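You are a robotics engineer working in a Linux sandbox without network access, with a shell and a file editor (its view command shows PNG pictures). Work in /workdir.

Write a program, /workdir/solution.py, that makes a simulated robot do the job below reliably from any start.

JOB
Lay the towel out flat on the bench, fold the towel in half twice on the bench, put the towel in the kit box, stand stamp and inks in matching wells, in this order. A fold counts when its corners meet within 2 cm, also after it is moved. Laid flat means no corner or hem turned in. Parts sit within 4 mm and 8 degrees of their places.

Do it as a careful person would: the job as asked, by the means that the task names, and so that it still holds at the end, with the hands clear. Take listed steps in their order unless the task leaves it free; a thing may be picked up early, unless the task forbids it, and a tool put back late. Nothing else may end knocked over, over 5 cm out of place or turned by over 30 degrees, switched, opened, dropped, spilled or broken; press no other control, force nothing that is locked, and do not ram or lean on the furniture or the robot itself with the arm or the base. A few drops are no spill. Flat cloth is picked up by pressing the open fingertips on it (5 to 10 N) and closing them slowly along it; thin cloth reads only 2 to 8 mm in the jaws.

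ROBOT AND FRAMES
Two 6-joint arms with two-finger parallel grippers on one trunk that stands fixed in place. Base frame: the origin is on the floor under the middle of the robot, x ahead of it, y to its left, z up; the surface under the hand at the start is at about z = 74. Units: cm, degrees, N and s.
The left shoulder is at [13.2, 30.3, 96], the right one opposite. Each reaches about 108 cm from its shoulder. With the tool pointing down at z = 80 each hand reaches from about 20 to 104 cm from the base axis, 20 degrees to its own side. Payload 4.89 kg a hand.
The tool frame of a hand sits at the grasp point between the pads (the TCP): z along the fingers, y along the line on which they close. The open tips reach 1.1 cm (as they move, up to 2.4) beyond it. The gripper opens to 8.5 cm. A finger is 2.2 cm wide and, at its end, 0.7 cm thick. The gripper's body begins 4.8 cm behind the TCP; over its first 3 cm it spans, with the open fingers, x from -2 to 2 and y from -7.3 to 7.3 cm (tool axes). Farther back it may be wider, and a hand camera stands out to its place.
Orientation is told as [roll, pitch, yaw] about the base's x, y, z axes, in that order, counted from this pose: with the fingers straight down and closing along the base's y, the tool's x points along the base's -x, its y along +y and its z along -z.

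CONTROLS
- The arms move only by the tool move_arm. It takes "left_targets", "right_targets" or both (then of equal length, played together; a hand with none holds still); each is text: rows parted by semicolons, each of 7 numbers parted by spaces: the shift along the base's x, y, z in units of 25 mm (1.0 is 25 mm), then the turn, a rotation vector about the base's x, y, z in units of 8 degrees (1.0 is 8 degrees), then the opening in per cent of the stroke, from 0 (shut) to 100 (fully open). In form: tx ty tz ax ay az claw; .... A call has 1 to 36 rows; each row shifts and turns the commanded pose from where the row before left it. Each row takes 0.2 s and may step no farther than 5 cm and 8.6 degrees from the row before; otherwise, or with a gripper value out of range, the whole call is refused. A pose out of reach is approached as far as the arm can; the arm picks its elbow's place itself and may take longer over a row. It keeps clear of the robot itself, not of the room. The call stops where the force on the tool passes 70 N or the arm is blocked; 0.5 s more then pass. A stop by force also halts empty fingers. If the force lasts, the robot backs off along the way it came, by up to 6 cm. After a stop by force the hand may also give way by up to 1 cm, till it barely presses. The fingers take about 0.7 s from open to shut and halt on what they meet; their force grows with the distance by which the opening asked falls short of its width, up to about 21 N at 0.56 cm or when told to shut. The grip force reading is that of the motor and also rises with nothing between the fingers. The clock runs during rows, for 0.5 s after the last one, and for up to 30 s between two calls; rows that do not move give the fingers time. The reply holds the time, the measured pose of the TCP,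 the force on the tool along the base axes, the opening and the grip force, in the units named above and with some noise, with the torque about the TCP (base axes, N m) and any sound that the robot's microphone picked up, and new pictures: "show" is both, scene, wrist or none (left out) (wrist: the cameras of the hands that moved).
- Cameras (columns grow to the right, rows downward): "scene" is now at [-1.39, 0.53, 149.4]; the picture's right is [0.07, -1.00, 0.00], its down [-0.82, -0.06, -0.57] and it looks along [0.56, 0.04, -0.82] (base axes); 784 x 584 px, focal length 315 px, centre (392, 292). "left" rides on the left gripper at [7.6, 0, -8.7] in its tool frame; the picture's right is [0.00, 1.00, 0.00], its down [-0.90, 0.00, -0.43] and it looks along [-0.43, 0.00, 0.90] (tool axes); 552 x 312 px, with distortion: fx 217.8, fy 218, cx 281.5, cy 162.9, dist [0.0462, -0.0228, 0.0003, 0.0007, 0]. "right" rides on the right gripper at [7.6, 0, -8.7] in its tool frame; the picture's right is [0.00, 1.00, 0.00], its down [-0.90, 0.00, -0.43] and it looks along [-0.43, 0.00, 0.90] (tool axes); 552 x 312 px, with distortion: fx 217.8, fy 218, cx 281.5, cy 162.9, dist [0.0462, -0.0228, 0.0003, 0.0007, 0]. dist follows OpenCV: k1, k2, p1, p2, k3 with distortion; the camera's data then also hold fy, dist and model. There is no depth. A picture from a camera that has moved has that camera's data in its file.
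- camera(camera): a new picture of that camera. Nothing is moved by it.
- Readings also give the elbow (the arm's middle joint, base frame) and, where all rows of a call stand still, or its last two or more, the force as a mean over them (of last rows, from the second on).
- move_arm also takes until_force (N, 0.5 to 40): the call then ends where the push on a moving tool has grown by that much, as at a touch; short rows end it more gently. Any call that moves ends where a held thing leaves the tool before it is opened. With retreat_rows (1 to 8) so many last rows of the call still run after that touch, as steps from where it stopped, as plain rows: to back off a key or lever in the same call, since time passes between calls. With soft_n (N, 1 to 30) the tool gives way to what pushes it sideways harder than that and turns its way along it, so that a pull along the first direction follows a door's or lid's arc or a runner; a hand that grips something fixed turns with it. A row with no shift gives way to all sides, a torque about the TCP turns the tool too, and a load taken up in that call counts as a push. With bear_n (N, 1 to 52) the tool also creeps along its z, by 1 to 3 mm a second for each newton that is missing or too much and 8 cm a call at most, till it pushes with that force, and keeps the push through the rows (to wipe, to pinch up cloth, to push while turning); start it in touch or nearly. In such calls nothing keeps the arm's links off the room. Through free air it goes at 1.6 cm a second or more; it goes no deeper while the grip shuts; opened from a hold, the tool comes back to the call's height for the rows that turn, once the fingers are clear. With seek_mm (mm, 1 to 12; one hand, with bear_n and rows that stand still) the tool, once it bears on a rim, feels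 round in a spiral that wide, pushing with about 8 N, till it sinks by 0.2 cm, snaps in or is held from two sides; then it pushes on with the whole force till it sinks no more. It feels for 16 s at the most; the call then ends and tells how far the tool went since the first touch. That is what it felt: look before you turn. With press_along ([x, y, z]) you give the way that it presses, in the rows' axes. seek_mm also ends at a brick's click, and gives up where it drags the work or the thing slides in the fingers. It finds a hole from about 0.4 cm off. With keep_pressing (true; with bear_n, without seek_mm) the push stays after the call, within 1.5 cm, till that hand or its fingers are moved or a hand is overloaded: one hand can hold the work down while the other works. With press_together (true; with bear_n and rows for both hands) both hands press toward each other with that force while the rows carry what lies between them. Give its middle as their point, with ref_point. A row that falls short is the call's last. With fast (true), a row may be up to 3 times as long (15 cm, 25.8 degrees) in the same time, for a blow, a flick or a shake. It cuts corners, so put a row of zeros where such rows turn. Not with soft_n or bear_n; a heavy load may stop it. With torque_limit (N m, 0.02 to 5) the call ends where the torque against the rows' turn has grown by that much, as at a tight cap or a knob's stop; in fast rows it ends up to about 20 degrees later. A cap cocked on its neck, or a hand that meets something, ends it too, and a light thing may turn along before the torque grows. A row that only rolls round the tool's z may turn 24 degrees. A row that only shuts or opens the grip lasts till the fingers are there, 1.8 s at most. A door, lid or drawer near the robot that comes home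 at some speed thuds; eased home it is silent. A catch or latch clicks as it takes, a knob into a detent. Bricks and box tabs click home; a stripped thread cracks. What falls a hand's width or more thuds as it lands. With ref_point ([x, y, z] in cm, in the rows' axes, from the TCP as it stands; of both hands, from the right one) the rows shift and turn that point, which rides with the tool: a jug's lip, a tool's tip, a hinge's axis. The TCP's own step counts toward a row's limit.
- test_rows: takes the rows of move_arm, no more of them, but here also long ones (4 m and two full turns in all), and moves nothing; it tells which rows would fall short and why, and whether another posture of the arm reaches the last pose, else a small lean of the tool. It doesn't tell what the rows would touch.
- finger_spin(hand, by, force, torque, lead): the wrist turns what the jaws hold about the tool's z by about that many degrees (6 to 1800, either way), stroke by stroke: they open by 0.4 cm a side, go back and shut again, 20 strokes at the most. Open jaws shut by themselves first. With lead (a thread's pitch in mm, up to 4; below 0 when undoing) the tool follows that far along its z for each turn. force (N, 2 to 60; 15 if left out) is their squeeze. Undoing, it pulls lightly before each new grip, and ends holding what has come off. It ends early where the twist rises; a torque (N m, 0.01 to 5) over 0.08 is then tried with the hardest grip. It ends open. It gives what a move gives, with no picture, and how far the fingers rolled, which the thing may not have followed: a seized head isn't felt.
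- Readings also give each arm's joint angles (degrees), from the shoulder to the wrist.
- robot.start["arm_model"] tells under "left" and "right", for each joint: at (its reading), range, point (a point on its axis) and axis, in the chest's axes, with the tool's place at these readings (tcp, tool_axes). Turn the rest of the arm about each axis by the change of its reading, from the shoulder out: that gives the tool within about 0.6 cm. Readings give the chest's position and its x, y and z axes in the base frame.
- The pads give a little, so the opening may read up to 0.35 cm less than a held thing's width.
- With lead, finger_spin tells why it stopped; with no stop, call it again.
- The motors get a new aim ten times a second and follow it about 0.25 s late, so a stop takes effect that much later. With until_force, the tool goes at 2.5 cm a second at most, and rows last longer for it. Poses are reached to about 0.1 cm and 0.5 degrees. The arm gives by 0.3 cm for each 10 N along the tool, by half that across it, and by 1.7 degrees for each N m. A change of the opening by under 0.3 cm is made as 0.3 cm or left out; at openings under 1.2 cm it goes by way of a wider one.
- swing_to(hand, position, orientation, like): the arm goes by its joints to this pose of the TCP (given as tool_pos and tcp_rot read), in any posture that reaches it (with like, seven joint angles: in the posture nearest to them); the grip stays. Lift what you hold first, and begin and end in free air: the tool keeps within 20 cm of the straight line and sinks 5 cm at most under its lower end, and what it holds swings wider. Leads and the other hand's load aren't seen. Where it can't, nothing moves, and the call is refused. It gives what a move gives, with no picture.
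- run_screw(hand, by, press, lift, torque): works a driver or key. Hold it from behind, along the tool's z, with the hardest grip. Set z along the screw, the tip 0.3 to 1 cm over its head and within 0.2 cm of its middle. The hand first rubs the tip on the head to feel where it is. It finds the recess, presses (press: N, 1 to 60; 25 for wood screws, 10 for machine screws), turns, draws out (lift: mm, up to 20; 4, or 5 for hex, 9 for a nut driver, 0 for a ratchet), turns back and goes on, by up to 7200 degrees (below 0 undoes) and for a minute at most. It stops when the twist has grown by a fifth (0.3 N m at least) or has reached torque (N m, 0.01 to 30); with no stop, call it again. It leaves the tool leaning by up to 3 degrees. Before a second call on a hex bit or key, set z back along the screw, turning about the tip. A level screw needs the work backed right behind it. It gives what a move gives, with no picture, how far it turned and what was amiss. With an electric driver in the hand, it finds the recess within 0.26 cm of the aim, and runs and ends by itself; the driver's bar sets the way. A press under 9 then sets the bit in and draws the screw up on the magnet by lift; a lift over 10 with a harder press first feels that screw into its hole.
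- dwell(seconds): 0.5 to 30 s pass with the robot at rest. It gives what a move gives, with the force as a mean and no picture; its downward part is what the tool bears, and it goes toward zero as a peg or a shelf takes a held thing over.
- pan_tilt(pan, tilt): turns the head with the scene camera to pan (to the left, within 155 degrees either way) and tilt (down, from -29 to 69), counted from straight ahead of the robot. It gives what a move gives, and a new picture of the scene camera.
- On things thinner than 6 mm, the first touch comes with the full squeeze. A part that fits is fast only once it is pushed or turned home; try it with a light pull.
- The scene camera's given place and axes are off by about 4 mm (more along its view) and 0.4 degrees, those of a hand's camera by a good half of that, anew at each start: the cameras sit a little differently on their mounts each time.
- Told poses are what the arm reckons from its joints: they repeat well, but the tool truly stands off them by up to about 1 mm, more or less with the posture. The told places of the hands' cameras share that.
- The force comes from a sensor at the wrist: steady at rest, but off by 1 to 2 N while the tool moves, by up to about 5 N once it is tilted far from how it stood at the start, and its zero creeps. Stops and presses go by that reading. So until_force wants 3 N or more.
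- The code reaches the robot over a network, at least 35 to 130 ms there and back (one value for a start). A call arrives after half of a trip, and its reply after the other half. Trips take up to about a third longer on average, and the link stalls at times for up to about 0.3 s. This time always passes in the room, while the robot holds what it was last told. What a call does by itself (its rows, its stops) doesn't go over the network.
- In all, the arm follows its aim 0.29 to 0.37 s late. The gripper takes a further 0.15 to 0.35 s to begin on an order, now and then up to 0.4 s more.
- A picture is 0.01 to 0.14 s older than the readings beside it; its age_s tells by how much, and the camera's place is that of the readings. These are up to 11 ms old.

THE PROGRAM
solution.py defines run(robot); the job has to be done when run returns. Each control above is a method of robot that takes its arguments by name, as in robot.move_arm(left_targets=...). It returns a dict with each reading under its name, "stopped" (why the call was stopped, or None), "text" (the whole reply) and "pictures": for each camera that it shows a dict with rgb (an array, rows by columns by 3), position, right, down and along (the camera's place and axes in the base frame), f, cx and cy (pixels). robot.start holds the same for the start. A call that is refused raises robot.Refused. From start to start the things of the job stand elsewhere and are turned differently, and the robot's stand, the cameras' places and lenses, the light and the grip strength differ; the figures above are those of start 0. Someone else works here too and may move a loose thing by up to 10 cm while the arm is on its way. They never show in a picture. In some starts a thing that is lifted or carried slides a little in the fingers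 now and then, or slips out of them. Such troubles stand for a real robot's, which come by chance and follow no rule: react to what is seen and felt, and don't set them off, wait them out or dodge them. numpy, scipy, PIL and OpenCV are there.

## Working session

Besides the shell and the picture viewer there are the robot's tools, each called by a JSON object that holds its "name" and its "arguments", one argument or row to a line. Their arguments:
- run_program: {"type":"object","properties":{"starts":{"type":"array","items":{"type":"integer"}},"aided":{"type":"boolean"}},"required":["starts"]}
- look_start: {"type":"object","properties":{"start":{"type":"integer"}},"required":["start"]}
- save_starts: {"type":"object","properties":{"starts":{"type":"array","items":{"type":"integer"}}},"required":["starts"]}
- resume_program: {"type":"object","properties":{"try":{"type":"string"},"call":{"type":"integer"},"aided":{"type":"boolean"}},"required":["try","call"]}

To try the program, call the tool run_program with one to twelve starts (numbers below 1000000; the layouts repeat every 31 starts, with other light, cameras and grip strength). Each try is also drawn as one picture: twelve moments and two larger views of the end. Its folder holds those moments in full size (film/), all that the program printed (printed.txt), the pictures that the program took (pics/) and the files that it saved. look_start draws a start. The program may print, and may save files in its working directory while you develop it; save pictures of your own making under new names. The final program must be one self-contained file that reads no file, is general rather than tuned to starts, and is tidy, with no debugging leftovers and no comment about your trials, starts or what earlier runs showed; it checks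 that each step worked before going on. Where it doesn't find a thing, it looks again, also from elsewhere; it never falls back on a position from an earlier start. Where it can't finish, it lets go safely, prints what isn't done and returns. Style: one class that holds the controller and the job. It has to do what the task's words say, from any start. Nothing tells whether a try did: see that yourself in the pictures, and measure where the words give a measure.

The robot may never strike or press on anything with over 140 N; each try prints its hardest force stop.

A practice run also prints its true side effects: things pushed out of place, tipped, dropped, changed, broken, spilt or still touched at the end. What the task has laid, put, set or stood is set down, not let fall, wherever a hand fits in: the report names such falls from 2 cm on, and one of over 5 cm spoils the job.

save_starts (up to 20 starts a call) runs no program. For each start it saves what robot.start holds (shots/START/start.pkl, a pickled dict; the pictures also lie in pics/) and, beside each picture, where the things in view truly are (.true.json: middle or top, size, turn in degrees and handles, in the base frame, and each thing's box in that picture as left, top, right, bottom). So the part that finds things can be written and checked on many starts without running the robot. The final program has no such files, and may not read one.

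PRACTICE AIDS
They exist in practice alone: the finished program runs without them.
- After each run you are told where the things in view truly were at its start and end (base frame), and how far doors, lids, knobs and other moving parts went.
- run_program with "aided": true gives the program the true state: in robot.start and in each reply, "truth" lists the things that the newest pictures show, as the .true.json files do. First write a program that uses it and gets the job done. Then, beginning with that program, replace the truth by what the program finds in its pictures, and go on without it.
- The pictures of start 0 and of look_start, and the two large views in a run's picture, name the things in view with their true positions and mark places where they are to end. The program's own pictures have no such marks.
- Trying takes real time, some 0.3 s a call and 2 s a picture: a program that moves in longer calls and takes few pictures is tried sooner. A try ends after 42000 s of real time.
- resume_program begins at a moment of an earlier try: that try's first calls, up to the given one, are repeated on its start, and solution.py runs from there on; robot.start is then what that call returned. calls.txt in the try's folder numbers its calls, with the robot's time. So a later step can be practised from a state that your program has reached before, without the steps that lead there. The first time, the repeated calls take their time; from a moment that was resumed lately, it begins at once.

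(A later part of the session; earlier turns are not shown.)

```bash
cd /workdir; cat src/00_head.py; cat src/60_fold.py
```

```text
"""Lay a towel flat, fold it twice, put it in the kit box, then seat the stamp and the inks.

Units are cm, degrees and N, in the base frame.  A hand's pose is six numbers: the point where
its shut fingertips meet, its yaw, and its lean (a level vector toward which the fingers point,
as long as the angle by which they leave the vertical).
"""
from itertools import combinations, permutations, product
from types import SimpleNamespace

import cv2
import numpy as np
from scipy import ndimage
from scipy.spatial.transform import Rotation

HANDS = ("left", "right")
SIDE = {"left": 1.0, "right": -1.0}
OTHER = {"left": "right", "right": "left"}
NEAR, FAR = -1, 1               # the towel's two long sides, and the ways toward them

BENCH_Z = 74.0
STROKE = 8.5                    # widest opening of the jaws
TIP = 2.4                       # from the TCP to the shut fingertips
CAMERA_MOUNT = (-7.6, 0.0, 8.7 + TIP)   # a hand's camera, from its fingertips
FINGERTIP_HALVES = (0.9, 0.5)   # of the end face of the shut fingers
WRIST_RANGE = 168.0
MAX_LEAN = 42.0                 # at the bench; with more, the forearm comes down on things
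TRUNK_FRONT = 26.0              # a wrist stays ahead of this
NEAREST_HOLD = 32.0             # a crease is carried no nearer to an arm's base
ARM_GAP = 2.5                   # least room between the two arms
ROOM = (15.0, 135.0, -105.0, 115.0)     # x and y bounds of the bench map
WOOD = np.array([1.17, 1.0, 0.815])     # the bench's colour in a balanced picture
WOOD_WARMTH = 0.35

TOWEL_LONG, TOWEL_SHORT = 47.3, 34.4
TOWEL_AREA = TOWEL_LONG * TOWEL_SHORT
TOWEL_DIAGONAL = float(np.hypot(TOWEL_LONG, TOWEL_SHORT))
PAD_LONG, PAD_SHORT = TOWEL_LONG / 2, TOWEL_SHORT / 2      # the towel, folded twice
FIRM = 0.135                    # jaws narrower than this hold cloth by its very edge
DOUBLED = 0.225                 # jaws wider than this hold more than one layer
FOURFOLD = 0.285                # jaws wider than this hold four layers
WEDGED = 0.62                   # jaws wider than this have cloth standing across them
OUTLINE_STEP = 0.2
PATCH = np.array(list(product(np.linspace(-0.5, 0.5, 9), repeat=2)))    # points all over a unit square
BITES = (2.6, 3.0, 3.8, 4.8)    # how much of a corner a pinch takes in, try after try
TRAIL_WIDTHS = (7, 10, 13, 14, 14, 12, 10, 8, 6)    # room beside a trailed towel, tail to head
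FLING = ((-24, 0), (-16, 0), (-8, 0), (0, 0), (0, -2), (-7, -9), (-14, -17), (-17, -20))    # ahead, up
HOVER = 0.12                    # of a smoothing finger above the cloth
GRIP_INSET = 2.2                # of a pinch from the end of a crease
HEM_INSET, HEM_LEAN = 1.0, 21   # of the fingers that have to catch the lower of two hems
RIDGE_OPENING, WIDE_OPENING, RIDGE_FORCE = 4.6, 8.2, 10
CREASE_BITES = {1: 2.3, 2: 2.2, 4: 6.3}     # how much of a crease is in the jaws, by the towel's layers
PAD_THICKNESS = 0.4
ROUGH_TOLERANCE, STRIP_TOLERANCE, PAD_TOLERANCE = 3.0, 2.0, 2.0
DABS = np.arange(-6.6, 6.7, 2.2)            # along each half of the first fold
DAB_INSET = 1.3                 # of a dab from the edge of a fold
TAUTNESS = 0.014                # by this share a carried crease is stretched
BAY_REACH = 13.1                # from the middle of the bay to where the last crease comes to lie
BRINK_ROOM = 28.0               # cloth can hang before a bench that is this far from the robot
# How a lifted crease comes down.  Each stage gives the way still to go and the height, both as
# a share of the hanging length and some cm, and then the tilt of the hands.
OVER_BRINK = ((1, 7, 1, 2, 0), (1, 6, 0.45, 0, 0), (0.6, 3, 0.37, 0, 20), (0.25, 3, 0, 2.5, 30), (0, 0, 0, 1.3, 30))
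OVER_WALL = ((1, 7, 1, 1.5, 0), (1, 0, 1, -0.5, 0), (0.2, 0, 0.36, 0, 0), (0, -0.8, 0, 1.3, 0), (0, 0, 0, 1.3, 30))
WITH_SWING = ((1, 15, 1, 2, 0), (1, -3, 1, -6, 15), (0, 0, 0, 1.2, 30))
SWING = ((0.39, 0), (0, 0), (0.5, 0.125), (1, 1))      # shares ahead and down

WELL_PITCH, STAMP_PITCH = 5.4, 5.8
WELL_Z = BENCH_Z + 2.3          # top of the insert that holds the wells
RING_RADIUS = 2.47
CAP_RADIUS = 1.8
POT_HEIGHT = 4.9
STAMP_SIDE, BLOCK_HEIGHT, STAMP_HEIGHT = 3.8, 2.7, 6.3
KNOB_RADIUS = 1.28
TRAY_Z = BENCH_Z + 0.5          # floor of the tray, and of the box
BOX_HALF, BOX_DEPTH = 14.5, 3.1
BAY_HALVES = np.array([13.8, 10.5])     # of the box's compartment for the towel
INKS = ("red", "yellow", "green", "blue")
PART_HEIGHT = {"stamp": STAMP_HEIGHT, **dict.fromkeys(INKS, POT_HEIGHT)}
GRIP_HEIGHT = {"stamp": BLOCK_HEIGHT, **dict.fromkeys(INKS, 2.4)}    # fingertips above a part's foot


class KitJob:
    """Controls the two arms and carries out the job."""

    def __init__(self, robot):
        self.robot = robot
        self.state = dict(robot.start)
        self.opening = {hand: self.state[hand + "_grip_width"] for hand in HANDS}
        self.arms = {hand: self.measure_arm(robot.start["arm_model"][hand]) for hand in HANDS}
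        self.mount_error = {"left": np.zeros(3), "right": np.zeros(3), "scene": np.zeros(3)}
        self.wood_seen = {camera: [] for camera in self.mount_error}
        self.bench = None
        self.box = None
        self.box_home = None
        self.parts = {}
        self.done = []
        self.site = None
        self.towel_near = None
        self.misses = []
        self.laid = []

    # ------------------------------------------------------------------ small geometry

    @staticmethod
    def changed(record, **fields):
        return SimpleNamespace(**{**vars(record), **fields})

    @staticmethod
    def unit(vector):
        vector = np.asarray(vector, float)
        return vector / np.maximum(np.linalg.norm(vector, axis=-1, keepdims=True), 1e-9)

    @staticmethod
    def heading(vector):
        return float(np.degrees(np.arctan2(vector[1], vector[0])))

    @staticmethod
    def toward(degrees):
        return np.array([np.cos(np.radians(degrees)), np.sin(np.radians(degrees))])

    @staticmethod
    def leftward(vector):
        return np.array([-vector[1], vector[0]])

    @staticmethod
    def wrap(degrees, period=360.0):
        return (degrees + period / 2) % period - period / 2

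    @staticmethod
    def gap(a, b):
        return float(np.linalg.norm(np.asarray(a)[:2] - np.asarray(b)[:2]))

    @staticmethod
    def at(point, z, yaw, lean=(0.0, 0.0)):
        return np.array([point[0], point[1], z, yaw, lean[0], lean[1]], float)

    @staticmethod
    def shifted(pose, by=(0.0, 0.0), z=None):
        pose = np.array(pose, float)
        pose[:2] += by
        if z is not None:
            pose[2] = z
        return pose

    @staticmethod
    def raised(pose, by):
        return pose + [0, 0, by, 0, 0, 0]

    def arc(self, first, last, profile):
        """Poses between two others, each given by its share of the way and its height."""
        return [self.shifted(first + share * (last - first), z=BENCH_Z + height)
                for share, height in profile]

    # ------------------------------------------------------------------ folding and boxing
    # Both hands pinch up the ends of a crease and lift it, so that the two halves hang side by
    # side.  Drawn along as they come down, the hems trail out evenly and lie on each other.

    def checked(self, shape, long, tolerance):
        """The outline of the folded towel, which has to be a clean rectangle of this length."""
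        if min(max(self.misfit(shape, *size)) for size in permutations((long, PAD_SHORT))) > tolerance:
            raise RuntimeError("the towel's corners don't meet")
        return shape

    def crease_of(self, shape, heading, layers):
        """The line to lift an outline by, across the side that runs most nearly along a heading."""
        corners = self.box_round(shape).corners
        sides = np.roll(corners, -1, axis=0) - corners
        sides = (sides - np.roll(sides, 2, axis=0)) / 2
        heading += self.wrap(self.heading(max(sides, key=np.linalg.norm)) - heading, 90)
        length, width = ((sides @ self.toward(heading + turn)).max() for turn in (0, 90))
        return self.crease_at(corners.mean(axis=0), heading, length, width, layers)

    def crease_at(self, centre, heading, length, width, layers):
        """The line to lift a towel by: its middle line, or its last crease once it has four layers.

        Of the depth that the towel will have behind that line, a drop hangs from the fingertips.
        """
        ahead, depth = (length / 2 - CREASE_BITES[4], length) if layers == 4 else (0.0, length / 2)
        return SimpleNamespace(middle=centre + ahead * self.toward(heading), heading=heading,
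                               layers=layers, sense=int(layers == 4), width=width, depth=depth, sidestep=0.0, hem=1,
                               span=width - 2 * GRIP_INSET, drop=depth - CREASE_BITES[layers])

    def crease_after(self, plan):
        """The next line to lift the towel by, once it is halved as planned."""
        crease, turn = plan.crease, 90 * (plan.crease.layers == 1)
        return self.crease_at(self.middle_on(crease, plan.berth), plan.berth.heading + turn,
                              crease.width, crease.depth, 2 * crease.layers)

    def middle_on(self, crease, berth):
        return berth.end + (crease.depth / 2 - crease.drop) * self.toward(berth.heading)

    def fold_lengthwise(self, shape):
        """Fold the flat towel into a long strip.  Gives the crease for the second fold."""
        missing = self.box_round(shape).missing
        plan = self.lift_and_lay(self.crease_of(shape, self.site.angle, 1), self.pinch_ridge)
        self.find_box()
        self.mark_obstacles()
        shape = self.checked(self.find_towel(), TOWEL_LONG, ROUGH_TOLERANCE)
        crease = self.crease_of(shape, self.crease_after(plan).heading, 2)
        self.press_strip(crease)
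        shape = self.checked(self.scan_strip(shape, crease), TOWEL_LONG, STRIP_TOLERANCE)
        # The fuller of the two upper corners is the one to go underneath: it is less apt to turn in.
        return self.changed(self.second_crease(shape, crease.heading), sense=np.sign(missing @ [1, -1, 1, -1]))

    def second_crease(self, shape, heading):
        """The strip's middle line, out to the very hems: only there do fingertips reach the lower layer."""
        crease = self.crease_of(shape, heading, 2)
        way, out = self.toward(crease.heading), self.toward(crease.heading + 90)
        along, across = ((shape.outline - crease.middle) @ np.column_stack([way, out])).T
        more = np.median(across[(abs(along) < 3) & (across > 0)]) - HEM_INSET - crease.span / 2
        return self.changed(crease, middle=crease.middle + more / 2 * out, span=crease.span + more,
                            sidestep=more / 2)

    def scan_strip(self, shape, crease):
        """The strip's outline, seen anew from straight above both of its ends."""
        way = self.toward(crease.heading % 180)
        self.travel({hand: self.overhead(hand, crease.middle + SIDE[hand] * PAD_LONG * way,
                                         self.heading(-SIDE[hand] * way)) for hand in HANDS}, opening=STROKE)
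        return self.silhouette([*map(self.picture, HANDS), *shape.pictures], shape.centre, 35, 0.1) or shape

    def press_strip(self, crease):
        """Dab along the strip's folded side, so that it stays sharp."""
        way = self.toward(crease.heading % 180)
        middle = crease.middle + (crease.width / 2 - DAB_INSET) * self.toward(crease.heading - 90)
        for along in DABS:
            self.dab({hand: middle + (along + SIDE[hand] * 11.6) * way for hand in HANDS}, way, 0.08)
        self.lift(HANDS, 5)

    def dab(self, spots, way, height):
        """Press the cloth down to a height with the open fingertips, round a spot for each hand."""
        stands = self.cheapest({hand: list(self.dabbing_stands(hand, spot, way, height))
                                for hand, spot in spots.items()}, WIDE_OPENING)
        if stands is None:
            return
        if any(abs(stand.pose - self.pose(hand)).max() > 7.5 for hand, stand in stands.items()):
            self.travel({hand: self.raised(stand.pose, 2.6) for hand, stand in stands.items()}, opening=WIDE_OPENING)
        self.play({hand: [self.shifted(self.pose(hand), z=stand.pose[2] + 2.6),
                          *(self.raised(stand.pose, by) for by in (2.6, 0.6, 0, 0))]
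                   for hand, stand in stands.items()}, [1, 2, 1, 1, 2])

    def dabbing_stands(self, hand, point, way, height):
        """The poses in which both open fingertips bear on the cloth round a point."""
        for pose in self.stances(hand, point, way, 0.0, WIDE_OPENING):
            sloping, _, upright = abs(self.turn_of(pose).as_matrix()[2])
            pose[2] += FINGERTIP_HALVES[0] * sloping - self.shortening(WIDE_OPENING) * upright + height
            yield SimpleNamespace(pose=pose, cost=np.hypot(*pose[4:6]) + abs(pose - self.pose(hand))[3:].sum() / 2)

    def fold_across(self, crease):
        """Fold the strip in half.  Gives the crease to carry it by."""
        plan = self.lift_and_lay(crease, self.pinch_ridge)
        shape = self.checked(self.find_towel(36), PAD_LONG, PAD_TOLERANCE)
        # The loose corners splay out as they hang, so their side gets more room in the box.
        return self.changed(self.crease_of(shape, plan.berth.heading, 4), hem=plan.sense, sidestep=-1.2 * plan.sense)

    def box_towel(self, crease):
        """Lift the folded towel by its last crease into the bay, and see that it lies inside."""
        self.find_box()
        self.lift_and_lay(crease, self.pinch_crease)
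        self.find_box()
        shape = self.checked(self.find_towel(36), PAD_LONG, PAD_TOLERANCE)
        if self.depth_in_bay(shape.outline).min() < -1.0:
            raise RuntimeError("the towel hangs over the wall of the box")

    def lift_and_lay(self, crease, grasp):
        """Take the towel by a crease and lay it on the handiest berth.  Gives the plan followed."""
        plan = self.plan_lift(crease)
        self.pick_up(plan, grasp)
        self.fly(plan)
        self.release_ridge(1.8 if crease.layers == 1 else 5.0)
        return plan

    def berths_for(self, crease):
        """Places to lay a crease, the handiest first."""
        if crease.layers == 4:
            return self.berths_in_bay()
        berths = [*self.berths_at_brink(crease), *self.berths_by_box(crease), *self.berths_on_bench(crease)]
        return sorted(berths, key=lambda berth: berth.trouble)[:15]

    def berths_in_bay(self):
        """The ways into the bay: over a wall, or else straight down."""
        return [SimpleNamespace(end=self.box.bay + (BAY_REACH - CREASE_BITES[4]) * way, heading=self.heading(way),
                                floor=TRAY_Z, profile=OVER_WALL[skip:], trouble=6.0 * skip + self.drift(way))
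                for skip in (0, 1) for way in (-self.box.along, self.box.along)]

    def drift(self, way):
        """What speaks against drawing cloth over the box's wall this way: the box follows a little."""
        return max((self.box.centre - self.box_home) @ way, 0) ** 2

    def berths_at_brink(self, crease):
        """Berths onto which the towel is drawn over the near edge of the bench."""
        out, brink = self.bench.edges[2]
        if -brink < BRINK_ROOM:
            return []
        ends = (brink - crease.drop - 3.0) * out + np.outer(np.arange(-60, 60), self.leftward(out))
        return self.rated(crease, ends, self.heading(-out), OVER_BRINK, crease.drop - 1)

    def berths_by_box(self, crease):
        """Berths onto which the strip is drawn out of the bay, over a wall."""
        for way, half in zip((self.box.along, self.box.across), BAY_HALVES * (crease.layers == 2)):
            if half:
                ends = self.box.bay + np.outer([half + crease.drop + 4.0], way)
                yield from self.rated(crease, ends, self.heading(way), OVER_WALL, crease.drop - 2, 1 + self.drift(way))

    def berths_on_bench(self, crease):
        """Berths with no edge before them, where the lowest layer is apt to end a little short."""
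        ends = self.bench.grid.points[::3, ::3, :2].reshape(-1, 2)
        ends = ends[(np.linalg.norm(ends - crease.middle, axis=1) < 45) & (self.elbow_room(ends) > 0)]
        for turn in range(-180, 180, 15):
            trouble = 3.0 * crease.layers + (self.wrap(turn, 180) / (90 * crease.layers)) ** 2
            yield from self.rated(crease, ends, crease.heading + turn, WITH_SWING, crease.drop + 12, trouble)

    def rated(self, crease, ends, heading, profile, run, trouble=0.0):
        """The berths at the best of these ends, by their room over a run and their reach."""
        way, along = self.toward(heading), self.toward(heading + 90)
        bite, (right, side_wall) = crease.depth - crease.drop, self.bench.edges[3]
        patch = (PATCH * [run + bite, crease.width] + [(bite - run) / 2, 0]) @ [way, along]
        again = self.middle_on(crease, SimpleNamespace(end=ends, heading=heading))
        margins = [self.elbow_room(ends[:, None] + patch).min(axis=1) - 2.5]
        for hand, arm in self.arms.items():
            own = ends + SIDE[hand] * along[1] * crease.span / 2 * along - arm.base[:2]
            spans = np.linalg.norm([own, own - (crease.drop + profile[0][1]) * way], axis=2)
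            margins += [*0.6 * (100 - spans), *0.6 * (spans - NEAREST_HOLD),
                        0.5 * (92 - np.linalg.norm(again - arm.base[:2], axis=1)),
                        side_wall - (own + arm.base[:2]) @ right - 20]
        trouble += (np.exp(-0.6 * np.array(margins)).sum(axis=0)
                    + np.linalg.norm(ends - run * way - crease.middle, axis=1) / 300)
        for _ in range(3 if crease.layers == 1 else 1):
            best = trouble.argmin()
            if margins[0][best] > -2:
                yield SimpleNamespace(end=ends[best], heading=heading, floor=BENCH_Z, profile=profile,
                                      trouble=trouble[best])
            trouble[np.linalg.norm(ends - ends[best], axis=1) < 4] = np.inf

    @staticmethod
    def strain(hold):
        return sum(grip.cost for grip in hold.values())

    def holds_on(self, crease):
        """The ways for both hands to stand on the ends of a crease, the most upright first."""
        line, holds = np.array([*crease.middle, BENCH_Z + 1.0, crease.heading, 0.0]), []
        for side in (1, -1):
            ways = [[list(self.posed(hand, self.first_leanings(crease, side * SIDE[hand], turn), line))
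                     for turn in (-90, 90)] for hand in HANDS]
            holds += [self.cheapest(dict(zip(HANDS, options)), RIDGE_OPENING) for options in product(*ways)]
        return sorted(filter(None, holds), key=self.strain)

    @staticmethod
    def first_leanings(crease, end, turn):
        """The ways to pinch one end of a crease, with the fingers leaning along it.

        At the strip's hems they had best lean outward, so that their edges bear on both rims.
        """
        wish, slack = (-HEM_LEAN, 14) if crease.layers == 2 and end == crease.hem else (0, 20)
        return [SimpleNamespace(offset=end * crease.span / 2, turn=turn, lean=lean, pinched=lean, tilt=0,
                                cost=((lean - wish) / slack) ** 2, pose=None) for lean in range(-35, 36, 7)]

    def next_leanings(self, grip, wish):
        """The ways to go on from a grip: leaning nearly as it pinched, and tilted nearly as wished."""
        for bend, tilt in product((0, -9, 9, -18, 18), grip.tilt + np.arange(-30, 31, 10)):
            cost = (bend / 12) ** 2 + ((tilt - wish) / (45 - abs(wish) / 2)) ** 2 + ((tilt - grip.tilt) / 70) ** 2
            yield self.changed(grip, lean=grip.pinched + bend, tilt=tilt, cost=cost)

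    def posed(self, hand, grips, line):
        """Those of these grips on a line (x, y, z, heading) that the arm can take, with their poses."""
        way = self.toward(line[3])
        along = self.leftward(way)
        for grip in grips:
            upright = self.at(line[:2] + grip.offset * along, line[2], line[3] + grip.turn, grip.lean * along)
            tilting = self.turn_of(self.at(line, 0.0, 0.0, -grip.tilt * way))
            pose = self.unwound(hand, self.pose_of(upright[:3], tilting * self.turn_of(upright)))
            if self.manageable(hand, pose, grip.pose):
                yield self.changed(grip, pose=pose)

    def flight(self, crease, berth, turn):
        """The lines by which a crease rises, turns by this much on its way, and lands on a berth."""
        way, heading = self.toward(berth.heading), crease.heading + turn
        sense = np.sign(way @ self.toward(heading))
        end = berth.end + crease.sidestep * self.toward(heading + 90)
        landing = [[*end - (back * crease.drop + more_back) * way,
                    berth.floor + up * crease.drop + more_up, heading, sense * tilt]
                   for back, more_back, up, more_up, tilt in berth.profile]
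        count = int(max(abs(turn) / 22, self.gap(crease.middle, landing[0]) / 14)) + 1
        lines = np.linspace([*crease.middle, 0.0, crease.heading, 0.0], landing[0], 4 * count + 1)
        under = lines[:, :2] + np.multiply.outer(np.linspace(-0.5, 0.5, 7) * crease.span, self.toward(lines[:, 3] + 90).T)
        lines[:, 2] = ndimage.maximum_filter1d(self.ground(under, 3.5).max(axis=0), 7) + crease.drop + 2
        return np.vstack([lines[::4], landing])

    def plan_lift(self, crease):
        plan = self.easiest_lift(crease, 60.0, crease.layers < 4)
        if plan is None:
            raise RuntimeError("the two hands can't carry the towel from where it lies")
        return plan

    def easiest_lift(self, crease, budget, look_ahead):
        """The way to lift and lay a crease that is easiest, counting the lift to follow; or None."""
        best, firsts = None, self.holds_on(crease)
        for berth in self.berths_for(crease):
            for plan in self.flights(crease, berth, firsts, budget):
                if look_ahead and plan.cost < budget:
                    sequel = self.easiest_lift(self.crease_after(plan), min(budget - plan.cost, 25.0), False)
                    plan.cost += sequel.cost + self.narrowness(sequel.crease) if sequel else 25.0
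                if plan.cost < budget:
                    best, budget = plan, 0.9 * plan.cost - 0.3
        return best

    def narrowness(self, crease):
        """What speaks against a crease's place: a little off it, the hands might find no hold."""
        return sum(3.0 for way in self.toward(np.arange(0, 360, 90)).T
                   if not self.holds_on(self.changed(crease, middle=crease.middle + 2.5 * way)))

    def flights(self, crease, berth, firsts, budget):
        """The series of holds that take a crease to a berth.

        Their sense is 1 if the half that lies ahead of the crease comes to lie underneath, else -1.
        """
        turns = {sense: self.wrap(berth.heading - crease.heading + 90 * (1 - sense)) for sense in (1, -1)}
        for (sense, turn), first in product(turns.items(), firsts):
            holds, lines = [first], self.flight(crease, berth, turn)
            cost = berth.trouble + 2 * self.strain(first) + (turn / 120) ** 2 + 4.0 * (sense == -crease.sense)
            cost += 2.0 * (lines[:, 2].max() > TRAY_Z + STAMP_HEIGHT + crease.drop)
            while cost < budget and len(holds) <= len(lines) and abs(turn) < 150:
                line = lines[len(holds) - 1]
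                holds.append(self.cheapest({hand: list(self.posed(hand, self.next_leanings(grip, line[4]), line))
                                            for hand, grip in holds[-1].items()}, 1.0))
                cost += self.strain(holds[-1]) / 3 if holds[-1] else np.inf
            if cost < budget and len(holds) > len(lines):
                yield SimpleNamespace(cost=cost, holds=holds, crease=crease, berth=berth, sense=sense)

    def pick_up(self, plan, grasp):
        """Bring the hands over a crease and grasp it; the hand at the hems is named last."""
        grips = sorted(plan.holds[0].items(), key=lambda item: item[1].offset * plan.crease.hem)
        stands = {hand: grip.pose for hand, grip in grips}
        self.travel({hand: self.aside(hand, stand) for hand, stand in stands.items()}, opening=RIDGE_OPENING)
        self.go({hand: [self.shifted(stand, z=BENCH_Z + 7)] for hand, stand in stands.items()})
        grasp(stands, plan.crease)

    def fly(self, plan):
        """Lift the crease that the hands have pinched, and lay it on its berth."""
        height = max(BENCH_Z + 6, *(self.pose(hand)[2] + 1 for hand in HANDS))
        self.go({hand: [self.shifted(grip.pose, z=height)] for hand, grip in plan.holds[0].items()}, step=1.0)
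        if min(map(self.width, HANDS)) < FIRM:
            raise RuntimeError("a hand has not got hold of the towel")
        paths = {hand: np.array([hold[hand].pose for hold in plan.holds]) for hand in HANDS}
        stretch = TAUTNESS / 2 * (paths["left"] - paths["right"]) * [1, 1, 0, 0, 0, 0]
        paths = {hand: path + SIDE[hand] * stretch for hand, path in paths.items()}
        count = len(plan.berth.profile)
        self.carry({hand: path[1:-count] for hand, path in paths.items()}, step=2.0, ease=6)
        self.towel_near = self.middle_on(plan.crease, plan.berth)
        land = self.swing_down if plan.berth.profile is WITH_SWING else self.draw_down
        land({hand: path[-count:] for hand, path in paths.items()})

    def swing_down(self, paths):
        """Swing the hems back as they come down: landing upright, the lowest would turn under."""
        swings = {hand: [high + (low - high) * [ahead, ahead, down, ahead, ahead, ahead] for ahead, down in SWING]
                  for hand, (high, low, *_) in paths.items()}
        self.carry({hand: [paths[hand][0], swing[0]] for hand, swing in swings.items()}, step=1.6, ease=5)
        self.play({hand: self.pose(hand) + swing[1:] - swing[0] for hand, swing in swings.items()},
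                  [1] * (len(SWING) - 1), fast=True)
        self.draw_down({hand: path[2:] for hand, path in paths.items()})

    def draw_down(self, paths):
        self.carry(paths, step=1.6, ease=3)

    def aside(self, hand, pose):
        """A pose above this one, and well away from the other hand."""
        return self.at(pose[:2] + 12 * self.unit(self.parked(hand)[:2] - self.parked(OTHER[hand])[:2]),
                       BENCH_Z + 13, pose[3], pose[4:6] / 2)

    def pinch_ridge(self, poses, crease):
        """Press the open fingertips on the cloth and push it up between them."""
        self.go({hand: [self.shifted(pose, z=BENCH_Z + 2.5)] for hand, pose in poses.items()},
                opening=2 * CREASE_BITES[crease.layers])
        self.settle(poses)
        self.stroke(dict.fromkeys(poses, np.zeros(2)), 0.0, RIDGE_FORCE, (4, 9, 3))

    def pinch_crease(self, poses, crease):
        """Pin all four layers down with one finger, and sweep the crease up to it with the other."""
        way, opening = self.toward(crease.heading), CREASE_BITES[4] + 1.0
        roll = self.roll_over(PAD_THICKNESS, opening)
        poses = {hand: pose + [*opening / 2 * way, 0, 0, *-roll * way] for hand, pose in poses.items()}
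        self.go({hand: [self.shifted(pose, z=BENCH_Z + 3)] for hand, pose in poses.items()}, opening=opening)
        self.settle(poses)
        for hand in poses:
            self.stroke({hand: way}, 0.0, RIDGE_FORCE, (4, 9, 3), PAD_THICKNESS)

    def release_ridge(self, opening):
        """Open both hands, draw them back along the fingers, and part them."""
        self.set_jaws(HANDS, 1.8)
        poses = {hand: self.pose(hand) for hand in HANDS}
        self.move({hand: [pose - [*7.0 * self.fingers_of(pose), 0, 0, 0], self.aside(hand, pose)]
                   for hand, pose in poses.items()}, step=2.0, opening=opening)
```

```bash
cd /workdir; ls -d runs/126_* runs/128_* runs/129_*; for r in 126 128; do f=$(ls -d runs/${r}_* | head -1)/solution.py; echo "== $f"; tail -n 45 $f | cut -c1-220 | grep -v KEYS | head -60; done
```

```text
runs/126_start25
runs/128_start25
runs/129_start25
== runs/126_start25/solution.py
    else:
        k=k[j.order]; D=k[:,None]-k[None]; m=(j.pose('left')+j.pose('right'))/2
        if tag=='hang': u=j.unit((j.pose('left')-m)[:2]); q=np.c_[m[2]-k[:,2],abs((k[:,:2]-m[:2])@u)+8.6]
        else:
            o,w=(c.middle,j.toward(c.heading)) if tag in('pin','start') else (p.berth.end,j.toward(p.berth.heading)); q=abs((k[:,:2]-o)@np.c_[w,j.leftward(w)])+[0,8.6]
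        d=q-q.mean(0); d=q-q[1:3].mean(0); s='len %s out %s at %s'%(F_(d[:,0]),F_(d[:,1]),F_(q[1:3].mean(0)))+(' z '+F_(k[:,2]-74.1) if tag!='hang' else '')
    log('>> K',j.phase+'.'+tag,j.n,s,'| %.1f/%.1f'%(np.linalg.norm(D[...,:2],axis=2).max(),np.linalg.norm(D,axis=2).max()),'| top',round(j.truth['towel']['top_z']-74,1),'w',*[j.width(h) for h in HANDS])
def around(name,pre=None,post=None):
    f=getattr(Dev,name)
    def wrapper(self,*a,**k):
        if pre: pre(self,*a)
        r=f(self,*a,**k)
        if post: post(self,r,*a)
        return r
    setattr(Dev,name,wrapper)
I_=lambda v:str(np.round(v).astype(int).tolist()).replace(' ','')
def _pick(j,p,grasp):
    c=p.crease; j.phase={1:'f1',2:'f2',4:'bx'}[c.layers]; j.plan=p; j.leg=0; H=p.holds
    log('>> PLAN '+{5:'brink',4:'wall',3:'swing'}[len(p.berth.profile)]+' %s>%s c%.1f sense %d/%d span %.1f drop %.1f'%(r1([*c.middle,c.heading]),I_([*p.berth.end,p.berth.heading]),p.cost,p.sense,c.sense,c.span,c.drop),*
    if 'towel' in j.truth:
        j.picture('scene'); under=(C_(j)[:,:2]-c.middle)@j.toward(c.heading)*p.sense>0
        if c.layers==1: j.inner=under
        if c.layers==2: j.order=[int(np.argmax((j.inner==i)&(under==b))) for i,b in((0,1),(1,1),(1,0),(0,0))]; K_(j,'start')
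around('pick_up',_pick,lambda j,*a:j.phase!='f1' and K_(j,'pin'))
def _post(j,*a):
    if j.phase in('f2','bx') and j.leg==0: K_(j,'hang')
    j.leg=1
around('carry',None,_post)
def _seen(j,s,*a):
    K_(j,'see'); b=j.box_round(s); j.keep('shape%03d'%j.n,dict(tag=j.phase,outline=s.outline,cut=s.cut,truth=j.truth.get('towel'),end=j.plan.berth.end,heading=j.plan.berth.heading))
    if b: log('>> V',j.phase,j.n,'sides',F_(b.sides),'miss',F_(b.missing),'stray %.1f'%b.stray,'area %.0f'%s.area,'cut',s.cut.sum(),*(['depth %.1f'%j.depth_in_bay(s.outline).min()] if j.phase=='bx' else []))
around('checked',_seen)
def folds(j,shape):
    j.call('pan_tilt',pan=j.heading(j.site.centre+j.box.centre),tilt=48.)
    j.box_towel(j.fold_across(j.fold_lengthwise(shape))); log('>> BOXED',j.n,round(j.state['time']))
SAVED=b'eNrsvQtwXOd153klUTKsMEpHw9EgGkbpKIyCKIzSlmkNzFDkFQkSIJ63G/fRo2HspkTIkEJRHQpSYA/jueuiFViDdbAOrEVUXKejsLQYL0uF9bJUWBYttiVahmVablEYB+PROh2tysE6Ki3Go2ixWo6z3/nO/e779gPsBx7n+5ctorsBXHTfX59z/ud8t81NX21plfj6k8m28V9KtCc+
_log=log
def log(*a):
    _log(*a)
    if str(a[0])[:4] in('>> K','>> V','>> P'): print(' '.join(map(str,a))[3:])
around('stroke',None,lambda j,*a:[j.picture(h) for h in HANDS])
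@resumed
def run(j):
    j.limit=5000; j.order=[2,1,0,3]; s=j.silhouette([j.picture('left')],np.array([55.,1]),55,.15)
    j.box_towel(j.crease_of(s,90,4))
== runs/128_start25/solution.py
            o,w=(c.middle,j.toward(c.heading)) if tag in('pin','start') else (p.berth.end,j.toward(p.berth.heading)); q=abs((k[:,:2]-o)@np.c_[w,j.leftward(w)])+[0,8.6]
        d=q-q.mean(0); d=q-q[1:3].mean(0); s='len %s out %s at %s'%(F_(d[:,0]),F_(d[:,1]),F_(q[1:3].mean(0)))+(' z '+F_(k[:,2]-74.1) if tag!='hang' else '')
    log('>> K',j.phase+'.'+tag,j.n,s,'| %.1f/%.1f'%(np.linalg.norm(D[...,:2],axis=2).max(),np.linalg.norm(D,axis=2).max()),'| top',round(j.truth['towel']['top_z']-74,1),'w',*[j.width(h) for h in HANDS])
def around(name,pre=None,post=None):
    f=getattr(Dev,name)
    def wrapper(self,*a,**k):
        if pre: pre(self,*a)
        r=f(self,*a,**k)
        if post: post(self,r,*a)
        return r
    setattr(Dev,name,wrapper)
I_=lambda v:str(np.round(v).astype(int).tolist()).replace(' ','')
def _pick(j,p,grasp):
    c=p.crease; j.phase={1:'f1',2:'f2',4:'bx'}[c.layers]; j.plan=p; j.leg=0; H=p.holds
    log('>> PLAN '+{5:'brink',4:'wall',3:'swing'}[len(p.berth.profile)]+' %s>%s c%.1f sense %d/%d span %.1f drop %.1f'%(r1([*c.middle,c.heading]),I_([*p.berth.end,p.berth.heading]),p.cost,p.sense,c.sense,c.span,c.drop),*
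    if 'towel' in j.truth:
        j.picture('scene'); under=(C_(j)[:,:2]-c.middle)@j.toward(c.heading)*p.sense>0
        if c.layers==1: j.inner=under
        if c.layers==2: j.order=[int(np.argmax((j.inner==i)&(under==b))) for i,b in((0,1),(1,1),(1,0),(0,0))]; K_(j,'start')
around('pick_up',_pick,lambda j,*a:j.phase!='f1' and K_(j,'pin'))
def _post(j,*a):
    if j.phase in('f2','bx') and j.leg==0: K_(j,'hang')
    j.leg=1
around('carry',None,_post)
def _seen(j,s,*a):
    K_(j,'see'); b=j.box_round(s); j.keep('shape%03d'%j.n,dict(tag=j.phase,outline=s.outline,cut=s.cut,truth=j.truth.get('towel'),end=j.plan.berth.end,heading=j.plan.berth.heading))
    if b: log('>> V',j.phase,j.n,'sides',F_(b.sides),'miss',F_(b.missing),'stray %.1f'%b.stray,'area %.0f'%s.area,'cut',s.cut.sum(),*(['depth %.1f'%j.depth_in_bay(s.outline).min()] if j.phase=='bx' else []))
around('checked',_seen)
def folds(j,shape):
    j.call('pan_tilt',pan=j.heading(j.site.centre+j.box.centre),tilt=48.)
    j.box_towel(j.fold_across(j.fold_lengthwise(shape))); log('>> BOXED',j.n,round(j.state['time']))
SAVED=b'eNrsvQtwXOd153klUTKsMEpHw9EgGkbpKIyCKIzSlmkNzFDkFQkSIJ63G/fRo2HspkTIkEJRHQpSYA/jueuiFViDdbAOrEVUXKejsLQYL0uF9bJUWBYttiVahmVablEYB+PROh2tysE6Ki3Go2ixWo6z3/nO/e779gPsBx7n+5ctorsBXHTfX59z/ud8t81NX21plfj6k8m28V9KtCc+
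OPS='pass'
_log=log
def log(*a):
    _log(*a)
    if str(a[0])[:4] in('>> K','>> V','>> P'): print(' '.join(map(str,a))[3:])
around('stroke',None,lambda j,*a:[j.picture(h) for h in HANDS])
around('to_height',None,lambda j,r,p,*a:[j.picture(h) for h in p]+[K_(j,'pin')]); around('regrip',None,lambda j,r,p,*a:[j.picture(h) for h in p])
@resumed
def run(j):
    j.limit=5000; j.order=[2,1,0,3]; s=j.silhouette([j.picture('left')],np.array([55.,1]),55,.15)
    exec(OPS,dict(globals(),**locals()))
    j.box_towel(j.changed(j.crease_of(s,0,4),sidestep=1.))
```

```bash
cd /workdir; grep -n -A14 "def pinch_crease" runs/126_start25/solution.py | cut -c1-170 | head -24; cat runs/126_start25/printed.txt | cut -c1-200 | head; cat src/10_arm.py
```

```text
1880:    def pinch_crease(self, poses, way):
1881-        """Pin all four layers down with one finger, and sweep the crease up to it with the other."""
1882-        opening = CREASE_BITES[4] + 1.0
1883-        roll = self.roll_over(PAD_THICKNESS, opening)
1884-        poses = {hand: pose + [*opening / 2 * way, 0, 0, *-roll * way] for hand, pose in poses.items()}
1885-        self.go({hand: [self.shifted(pose, z=BENCH_Z + 3)] for hand, pose in poses.items()}, opening=opening)
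1886-        self.settle(poses)
1887-        self.stroke(dict.fromkeys(poses, way), 0.0, RIDGE_FORCE, (4, 9, 3), PAD_THICKNESS)
1888-
1889-    def pinch_ruck(self, poses, way):
1890-        """Gather both layers of a halved towel into a tall loop, and shut the jaws on its foot.
1891-
1892-        Jaws that shut on the very crest would wedge the inner layer back.  One hand holds the
1893-        crest up at the folded side, where the layers are joined, while the other one gathers.
1894-        """
PLAN wall [54.8, 7.3, 95.0]>[59,-24,90] c0.7 sense 1/1 span 18.3 drop 14.5 [-90,-7,-7,10] [-90,0,0,-10]
K bx.pin 12 len  0.8  0.1 -0.1  0.4 out -0.4  0.1 -0.1 -0.3 at 14.4 20.4 z  0.0  0.2  0.4  0.4 | 1.0/1.1 | top 2.4 w 0.24 0.88
K bx.hang 15 len  2.3  2.3 -2.3 -2.5 out -2.1 -3.5  3.5  3.7 at 17.2 17.1 | 28.5/28.9 | top 21.9 w 0.24 0.21
K bx.see 22 len -7.0 -6.0  6.0  6.8 out -2.4 -3.7  3.7  3.3 at  8.4 16.8 z  0.5  0.5  0.5  0.5 | 22.1/22.1 | top 5.7 w 1.78 8.47
V bx 22 sides 24.8 17.1 30.6 20.1 miss  0.3  0.5  0.3  3.6 stray 2.0 area 497 cut 0 depth -2.9
EXC RuntimeError: the towel hangs over the wall of the box
    # ------------------------------------------------------------------ arm model

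    def measure_arm(self, model):
        """Link lengths and offsets of one arm, from the robot's own description."""
        points = np.array(model["point"]) + self.state["chest position"]
        normal = np.array(model["axis"][1])
        base, shoulder, _, elbow, wrist, _, flange = points

        def in_plane(vector):
            return np.linalg.norm(vector - normal * (vector @ normal))

        tcp = np.array(model["tcp"]) + self.state["chest position"]
        knuckle = (flange - wrist) @ model["axis"][5]
        return SimpleNamespace(
            base=base, upper=in_plane(elbow - shoulder), fore=in_plane(wrist - elbow),
            offset=(points[5] - base) @ normal, knuckle=abs(knuckle),
            hand=abs((tcp - wrist) @ model["axis"][6]) + TIP)

    @staticmethod
    def turn_of(pose):
        lean = Rotation.from_rotvec([pose[5], -pose[4], 0.0], degrees=True)
        return lean * Rotation.from_euler("z", pose[3], degrees=True)

    def fingers_of(self, pose):
        angle = np.radians(np.hypot(pose[4], pose[5]))
        return np.append(np.sin(angle) * self.unit(pose[4:6]), -np.cos(angle))

    def pose_of(self, tip, turn):
        fingers = turn.apply([0.0, 0.0, -1.0])
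        lean = np.degrees(np.arccos(np.clip(-fingers[2], -1, 1))) * self.unit(fingers[:2])
        pose = self.at(tip, tip[2], 0.0, lean)
        pose[3] = (self.turn_of(pose).inv() * turn).as_rotvec(degrees=True)[2]
        return pose

    def pose(self, hand):
        """The hand's present pose, with its yaw counted the way that the wrist can turn."""
        turn = Rotation.from_euler("xyz", self.state[hand + "_tcp_rot"], degrees=True)
        tip = self.state[hand + "_tool_pos"] + turn.apply([0.0, 0.0, -TIP])
        return self.unwound(hand, self.pose_of(tip, turn))

    def unwound(self, hand, pose):
        joints = self.posture(hand, pose)
        about = joints.bearing + joints.twist
        return self.at(pose, pose[2], about + self.wrap(pose[3] - about), pose[4:6])

    def posture(self, hand, pose):
        """Where the arm's joints are for a pose, and how much reach it has to spare."""
        arm = self.arms[hand]
        fingers = self.fingers_of(pose)
        knuckle = pose[:3] - arm.hand * fingers
        out = (knuckle - arm.base)[:2]
        skew = np.arcsin(np.clip(arm.offset / np.linalg.norm(out), -1, 1))
        bearing = self.heading(out) - np.degrees(skew)
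        ahead = np.append(self.toward(bearing), 0.0)
        normal = np.append(self.toward(bearing + 90), 0.0)
        forward = self.unit(np.cross(fingers, normal))
        corner = knuckle - arm.knuckle * forward
        wrist = corner - arm.offset * normal
        span = np.linalg.norm(wrist - arm.base)
        cosine = (arm.upper ** 2 + span ** 2 - arm.fore ** 2) / (2 * arm.upper * span)
        rise = np.arctan2(wrist[2] - arm.base[2], (wrist - arm.base) @ ahead)
        rise += np.arccos(np.clip(cosine, -1, 1))
        elbow = arm.base + arm.upper * (np.cos(rise) * ahead + [0.0, 0.0, np.sin(rise)])
        return SimpleNamespace(bearing=bearing, spare=arm.upper + arm.fore - span, elbow=elbow,
                               wrist=wrist, corner=corner, knuckle=knuckle,
                               inboard=arm.offset * normal,
                               cramped=span < 25 or (wrist - arm.base) @ ahead < 15,
                               twist=-self.heading(self.turn_of(pose).inv().apply(forward)))

    def reachable(self, hand, pose):
        return self.posture(hand, pose).spare >= 0.7

    def comfortable(self, hand, pose, spare=1.2):
        """Whether the arm takes a pose with room to spare, in its joints and from the wall."""
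        joints = self.posture(hand, pose)
        return (joints.spare >= spare and abs(joints.twist) < WRIST_RANGE and not joints.cramped
                and not self.overhang(hand, pose))

    def overhang(self, hand, pose):
        """By how much a hand is too near the bench's far edge, where a wall may stand."""
        if self.bench is None or pose[:2] @ self.bench.back < self.bench.depth - 35:
            return 0.0
        joints = self.posture(hand, pose)
        bulges = pose[:3] + self.turn_of(pose).apply([CAMERA_MOUNT, (0, 3, 8), (0, -3, 8)])
        bulges = np.vstack([bulges, joints.knuckle, joints.corner])
        return max((bulges[:, :2] @ self.bench.back).max() + 6.0 - self.bench.depth, 0.0)

    def allowed(self, hand, pose):
        """The nearest pose that is within reach and clear of the wall."""
        pose = self.leaned(hand, pose)
        excess = self.overhang(hand, pose)
        return self.shifted(pose, -excess * self.bench.back) if excess else pose

    def leaned(self, hand, pose, way=None):
        """The pose, leaning just as far as the arm needs (outward unless told), else drawn in."""
        if self.reachable(hand, pose):
            return pose
        outward = self.unit(pose[:2] - self.arms[hand].base[:2])
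        way = outward if way is None else way
        along, most = pose[4:6] @ way, np.clip(MAX_LEAN + pose[2] - BENCH_Z - 2, MAX_LEAN, 76)
        room = max(np.sqrt(max(along ** 2 + most ** 2 - pose[4:6] @ pose[4:6], 0)) - along, 0)

        def eased(amount):
            inward, lean = -max(amount - room, 0) * outward, min(amount, room) * way
            return pose + [*inward, 0, 0, *lean]

        low, high = 0.0, room + 30
        for _ in range(9):
            middle = (low + high) / 2
            low, high = (low, middle) if self.reachable(hand, eased(middle)) else (middle, high)
        return eased(high)

    def body(self, hand, pose, opening):
        """Spheres (x, y, z, radius) that cover the arm and its hand."""
        joints, base = self.posture(hand, pose), self.arms[hand].base
        turn = self.turn_of(pose)
        camera_side, closing, back = turn.apply([[-1, 0, 0], [0, 1, 0], [0, 0, 1]])
        tip, inboard = pose[:3], joints.inboard
        limbs = [(base + inboard, joints.elbow + inboard, 7.5),
                 (joints.elbow + inboard, joints.elbow, 7.5),
                 (joints.elbow, joints.wrist, 5.0),
                 (joints.wrist - 0.1 * inboard, joints.corner, 5.0),
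                 (1.2 * joints.corner - 0.2 * joints.knuckle, joints.knuckle, 4.7),
                 (joints.knuckle + 2 * back, tip + 11 * back, 4.7),
                 (tip + 11.5 * back - 2.5 * camera_side, tip + 12 * back + 8 * camera_side, 3.0)]
        for sign in (-1, 1):
            root = tip + 8 * back + sign * (2.5 + 0.3 * opening) * closing
            limbs.append((tip + back + sign * opening / 2 * closing, root, 2.2))
        spheres = []
        for start, end, radius in limbs:
            count = int(np.linalg.norm(end - start) / (0.6 * radius)) + 2
            spheres += [[*centre, radius] for centre in np.linspace(start, end, count)]
        return np.array(spheres)

    def headroom(self, pose, opening):
        """How far a hand, apart from its fingertips, stays above the bench and what is on it."""
        half = opening / 2
        stations = [(1.1, half + 1.3, 3.0), (2.0, half + 3.0, 5.0), (2.0, 6.4 + 0.22 * half, 8.5),
                    (4.3, 2.5, 11.0)]
        outline = ndimage.zoom(stations, (2.5, 1), order=1)
        points = [(a * x, b * y, z) for x, y, z in outline for a in (-1, 1) for b in (-1, 1)]
        points += [(x, y, z) for x, z in ((-5.5, 10.0), (-9.8, 11.0)) for y in (-2.4, 2.4)]
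        points = pose[:3] + self.turn_of(pose).apply(points)
        return float((points[:, 2] - self.ground(points, 1.0)).min())

    def ground(self, points, radius):
        """The height of what lies under these points, or this near to them."""
        return np.select([self.depth_in_bay(points) > radius, self.depth_in_box(points) > -radius,
                          self.clearance(points) < radius, self.on_bench(points) > -radius],
                         [TRAY_Z, TRAY_Z + BOX_DEPTH, TRAY_Z + STAMP_HEIGHT, BENCH_Z])

    def manageable(self, hand, pose, before=None):
        """Whether the arm takes a pose clear of everything, without unwinding its wrist on the way."""
        joints = self.posture(hand, pose)
        if joints.spare < 0.9 or before is not None and abs(joints.twist - self.posture(hand, before).twist) > 180:
            return False
        bulges = np.array([joints.knuckle, joints.corner, joints.wrist])
        return (joints.knuckle[0] > TRUNK_FRONT and self.comfortable(hand, pose, 0.9)
                and self.gap(joints.knuckle, self.arms[hand].base) > NEAREST_HOLD
                and (pose[2] > BENCH_Z + 15 or self.headroom(pose, 2.0) > 0.7
                     and (bulges[:, 2] - self.ground(bulges, 8.0)).min() > 9))

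    def room_between(self, poses, opening=4.0):
        """The clear distance between the two arms at these poses."""
        return self.apart(*(self.body(hand, poses[hand], opening) for hand in HANDS))

    @staticmethod
    def apart(first, second):
        distance = np.linalg.norm(first[:, None, :3] - second[None, :, :3], axis=2)
        return float((distance - first[:, None, 3] - second[None, :, 3]).min())

    def cheapest(self, options, opening):
        """Of each hand's options (a pose and a cost), the best that keep the arms apart, or None."""
        bodies = {}
        for choice in sorted(product(*options.values()), key=lambda both: sum(o.cost for o in both)):
            for hand, option in zip(options, choice):
                if id(option) not in bodies:
                    bodies[id(option)] = self.body(hand, option.pose, opening)
            if len(choice) == 1 or self.apart(*(bodies[id(option)] for option in choice)) > ARM_GAP:
                return dict(zip(options, choice))
        return None

    # ------------------------------------------------------------------ motion

    def call(self, control, **arguments):
        reply = getattr(self.robot, control)(**arguments)
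        self.state.update(reply)
        return reply

    def send(self, rows, **options):
        targets = {hand + "_targets": "; ".join(" ".join(f"{value:.4f}" for value in row)
                                                for row in own) for hand, own in rows.items()}
        return self.call("move_arm", **targets, **options)

    def rows_along(self, hand, poses):
        turns = Rotation.concatenate([self.turn_of(pose) for pose in poses])
        tcp = poses[:, :3] - TIP * turns.apply([0.0, 0.0, -1.0])
        steps = (turns[1:] * turns[:-1].inv()).as_rotvec(degrees=True)
        claw = np.full(len(steps), np.clip(100 * self.opening[hand] / STROKE, 0, 100))
        return np.column_stack([np.diff(tcp, axis=0) / 2.5, steps / 8, claw])

    def timed(self, paths, step, ease):
        """Turn waypoints into one pose a row, in step for both hands and smoothed over `ease`."""
        routes = {}
        for hand, waypoints in paths.items():
            stops = [self.pose(hand)]
            stops += [self.unwound(hand, self.allowed(hand, pose)) for pose in waypoints]
            legs = [np.linspace(a, b, 13)[1:] for a, b in zip(stops, stops[1:])]
            routes[hand] = np.array(stops[:1] + [self.allowed(hand, p) for p in np.vstack(legs)])
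        effort = 1e-6
        for hand, route in routes.items():
            rows = self.rows_along(hand, route)
            effort = np.maximum(effort, np.linalg.norm(rows[:, :3], axis=1) * 2.5 / step)
            effort = np.maximum(effort, np.linalg.norm(rows[:, 3:6], axis=1))
        clock = np.concatenate([[0.0], np.cumsum(effort)])
        ticks = np.linspace(0.0, clock[-1], int(np.ceil(clock[-1])) + 1)
        ticks = np.pad(ticks, ease - 1, mode="edge")
        window = np.ones(ease) / ease
        return {hand: np.column_stack([np.convolve(np.interp(ticks, clock, column), window, "valid")
                                       for column in route.T]) for hand, route in routes.items()}

    def move(self, paths, step=4.5, ease=2, opening=None, **options):
        """Lead each hand through its waypoints.  True if nothing stopped it and it got there."""
        if opening is not None:
            self.opening.update({hand: opening for hand in paths})
        routes = self.timed(paths, step, ease)
        for first in range(0, len(next(iter(routes.values()))) - 1, 35):
            rows = {}
            for hand, route in routes.items():
                part = route[first + 1:first + 36]
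                part = part + np.outer(np.linspace(1, 0, len(part) + 1)[1:],
                                       self.pose(hand) - route[first])
                rows[hand] = self.rows_along(hand, np.vstack([self.pose(hand), part, part[-1]]))
            try:
                if self.send(rows, **options)["stopped"]:
                    return False
            except self.robot.Refused:
                return False
        return all(np.linalg.norm(self.pose(hand)[:3] - route[-1, :3]) < 1.5
                   for hand, route in routes.items())

    def play(self, paths, counts, **options):
        """Lead each hand through its waypoints in one call, with so many rows to each."""
        clock, rows = np.cumsum([0, *counts]), {}
        for hand, path in paths.items():
            columns = [np.interp(range(clock[-1] + 1), clock, column)
                       for column in np.vstack([self.pose(hand), path]).T]
            rows[hand] = self.rows_along(hand, np.column_stack(columns))
        return self.send(rows, **options)

    def go(self, paths, **options):
        """A move that has to arrive."""
        if not self.move(paths, **options):
            raise RuntimeError(self.state["stopped"] or "a hand did not get to its place")

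    def set_jaws(self, hands, opening):
        self.opening.update({hand: opening for hand in hands})
        self.send({hand: [[0, 0, 0, 0, 0, 0, 100 * opening / STROKE]] for hand in hands})

    def width(self, hand):
        return self.state[hand + "_grip_width"]

    def risen(self, hand, z):
        """The hand's pose, upright and at least this high."""
        pose = self.pose(hand)
        return self.at(pose, max(pose[2], z), pose[3])

    def travel(self, goals, over=BENCH_Z + 12, **options):
        """Take empty hands to their goals, high enough to pass over all that is on the bench."""
        def paths():
            return {hand: [self.risen(hand, over), self.shifted(goal, z=max(goal[2], over)), goal]
                    for hand, goal in goals.items()}

        if len(goals) == 1:
            self.make_way(*paths().popitem())
        if not self.move(paths(), **options):
            if self.state["stopped"]:
                raise RuntimeError(self.state["stopped"])
            self.park(*(hand for hand in HANDS if hand not in self.holding()))
            self.go(paths(), **options)

    def make_way(self, hand, waypoints):
        """Park the idle arm, as far out as need be, if it stands in the way of the working one."""
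        idle, stops = OTHER[hand], [self.pose(hand), *waypoints]
        poses = np.vstack([np.linspace(a, b, 5) for a, b in zip(stops, stops[1:])])
        swept = np.vstack([self.body(hand, self.leaned(hand, pose), STROKE) for pose in poses])

        def room(pose):
            return min(self.apart(swept, self.body(idle, pose, STROKE)), 6)

        if room(self.pose(idle)) < 6 and idle not in self.holding():
            spots = [self.shifted(self.parked(idle), [-out / 3, SIDE[idle] * out]) for out in (0, 10, 20)]
            self.go({idle: [self.risen(idle, BENCH_Z + 14), max(spots, key=room)]})

    def parked(self, hand):
        aside = 14.0 if hand == "left" else 4.0
        return self.at(self.arms[hand].base[:2] + [42.0, aside], BENCH_Z + 26, 0.0)

    def park(self, *hands):
        self.go({hand: [self.risen(hand, BENCH_Z + 14), self.parked(hand)] for hand in hands})
```

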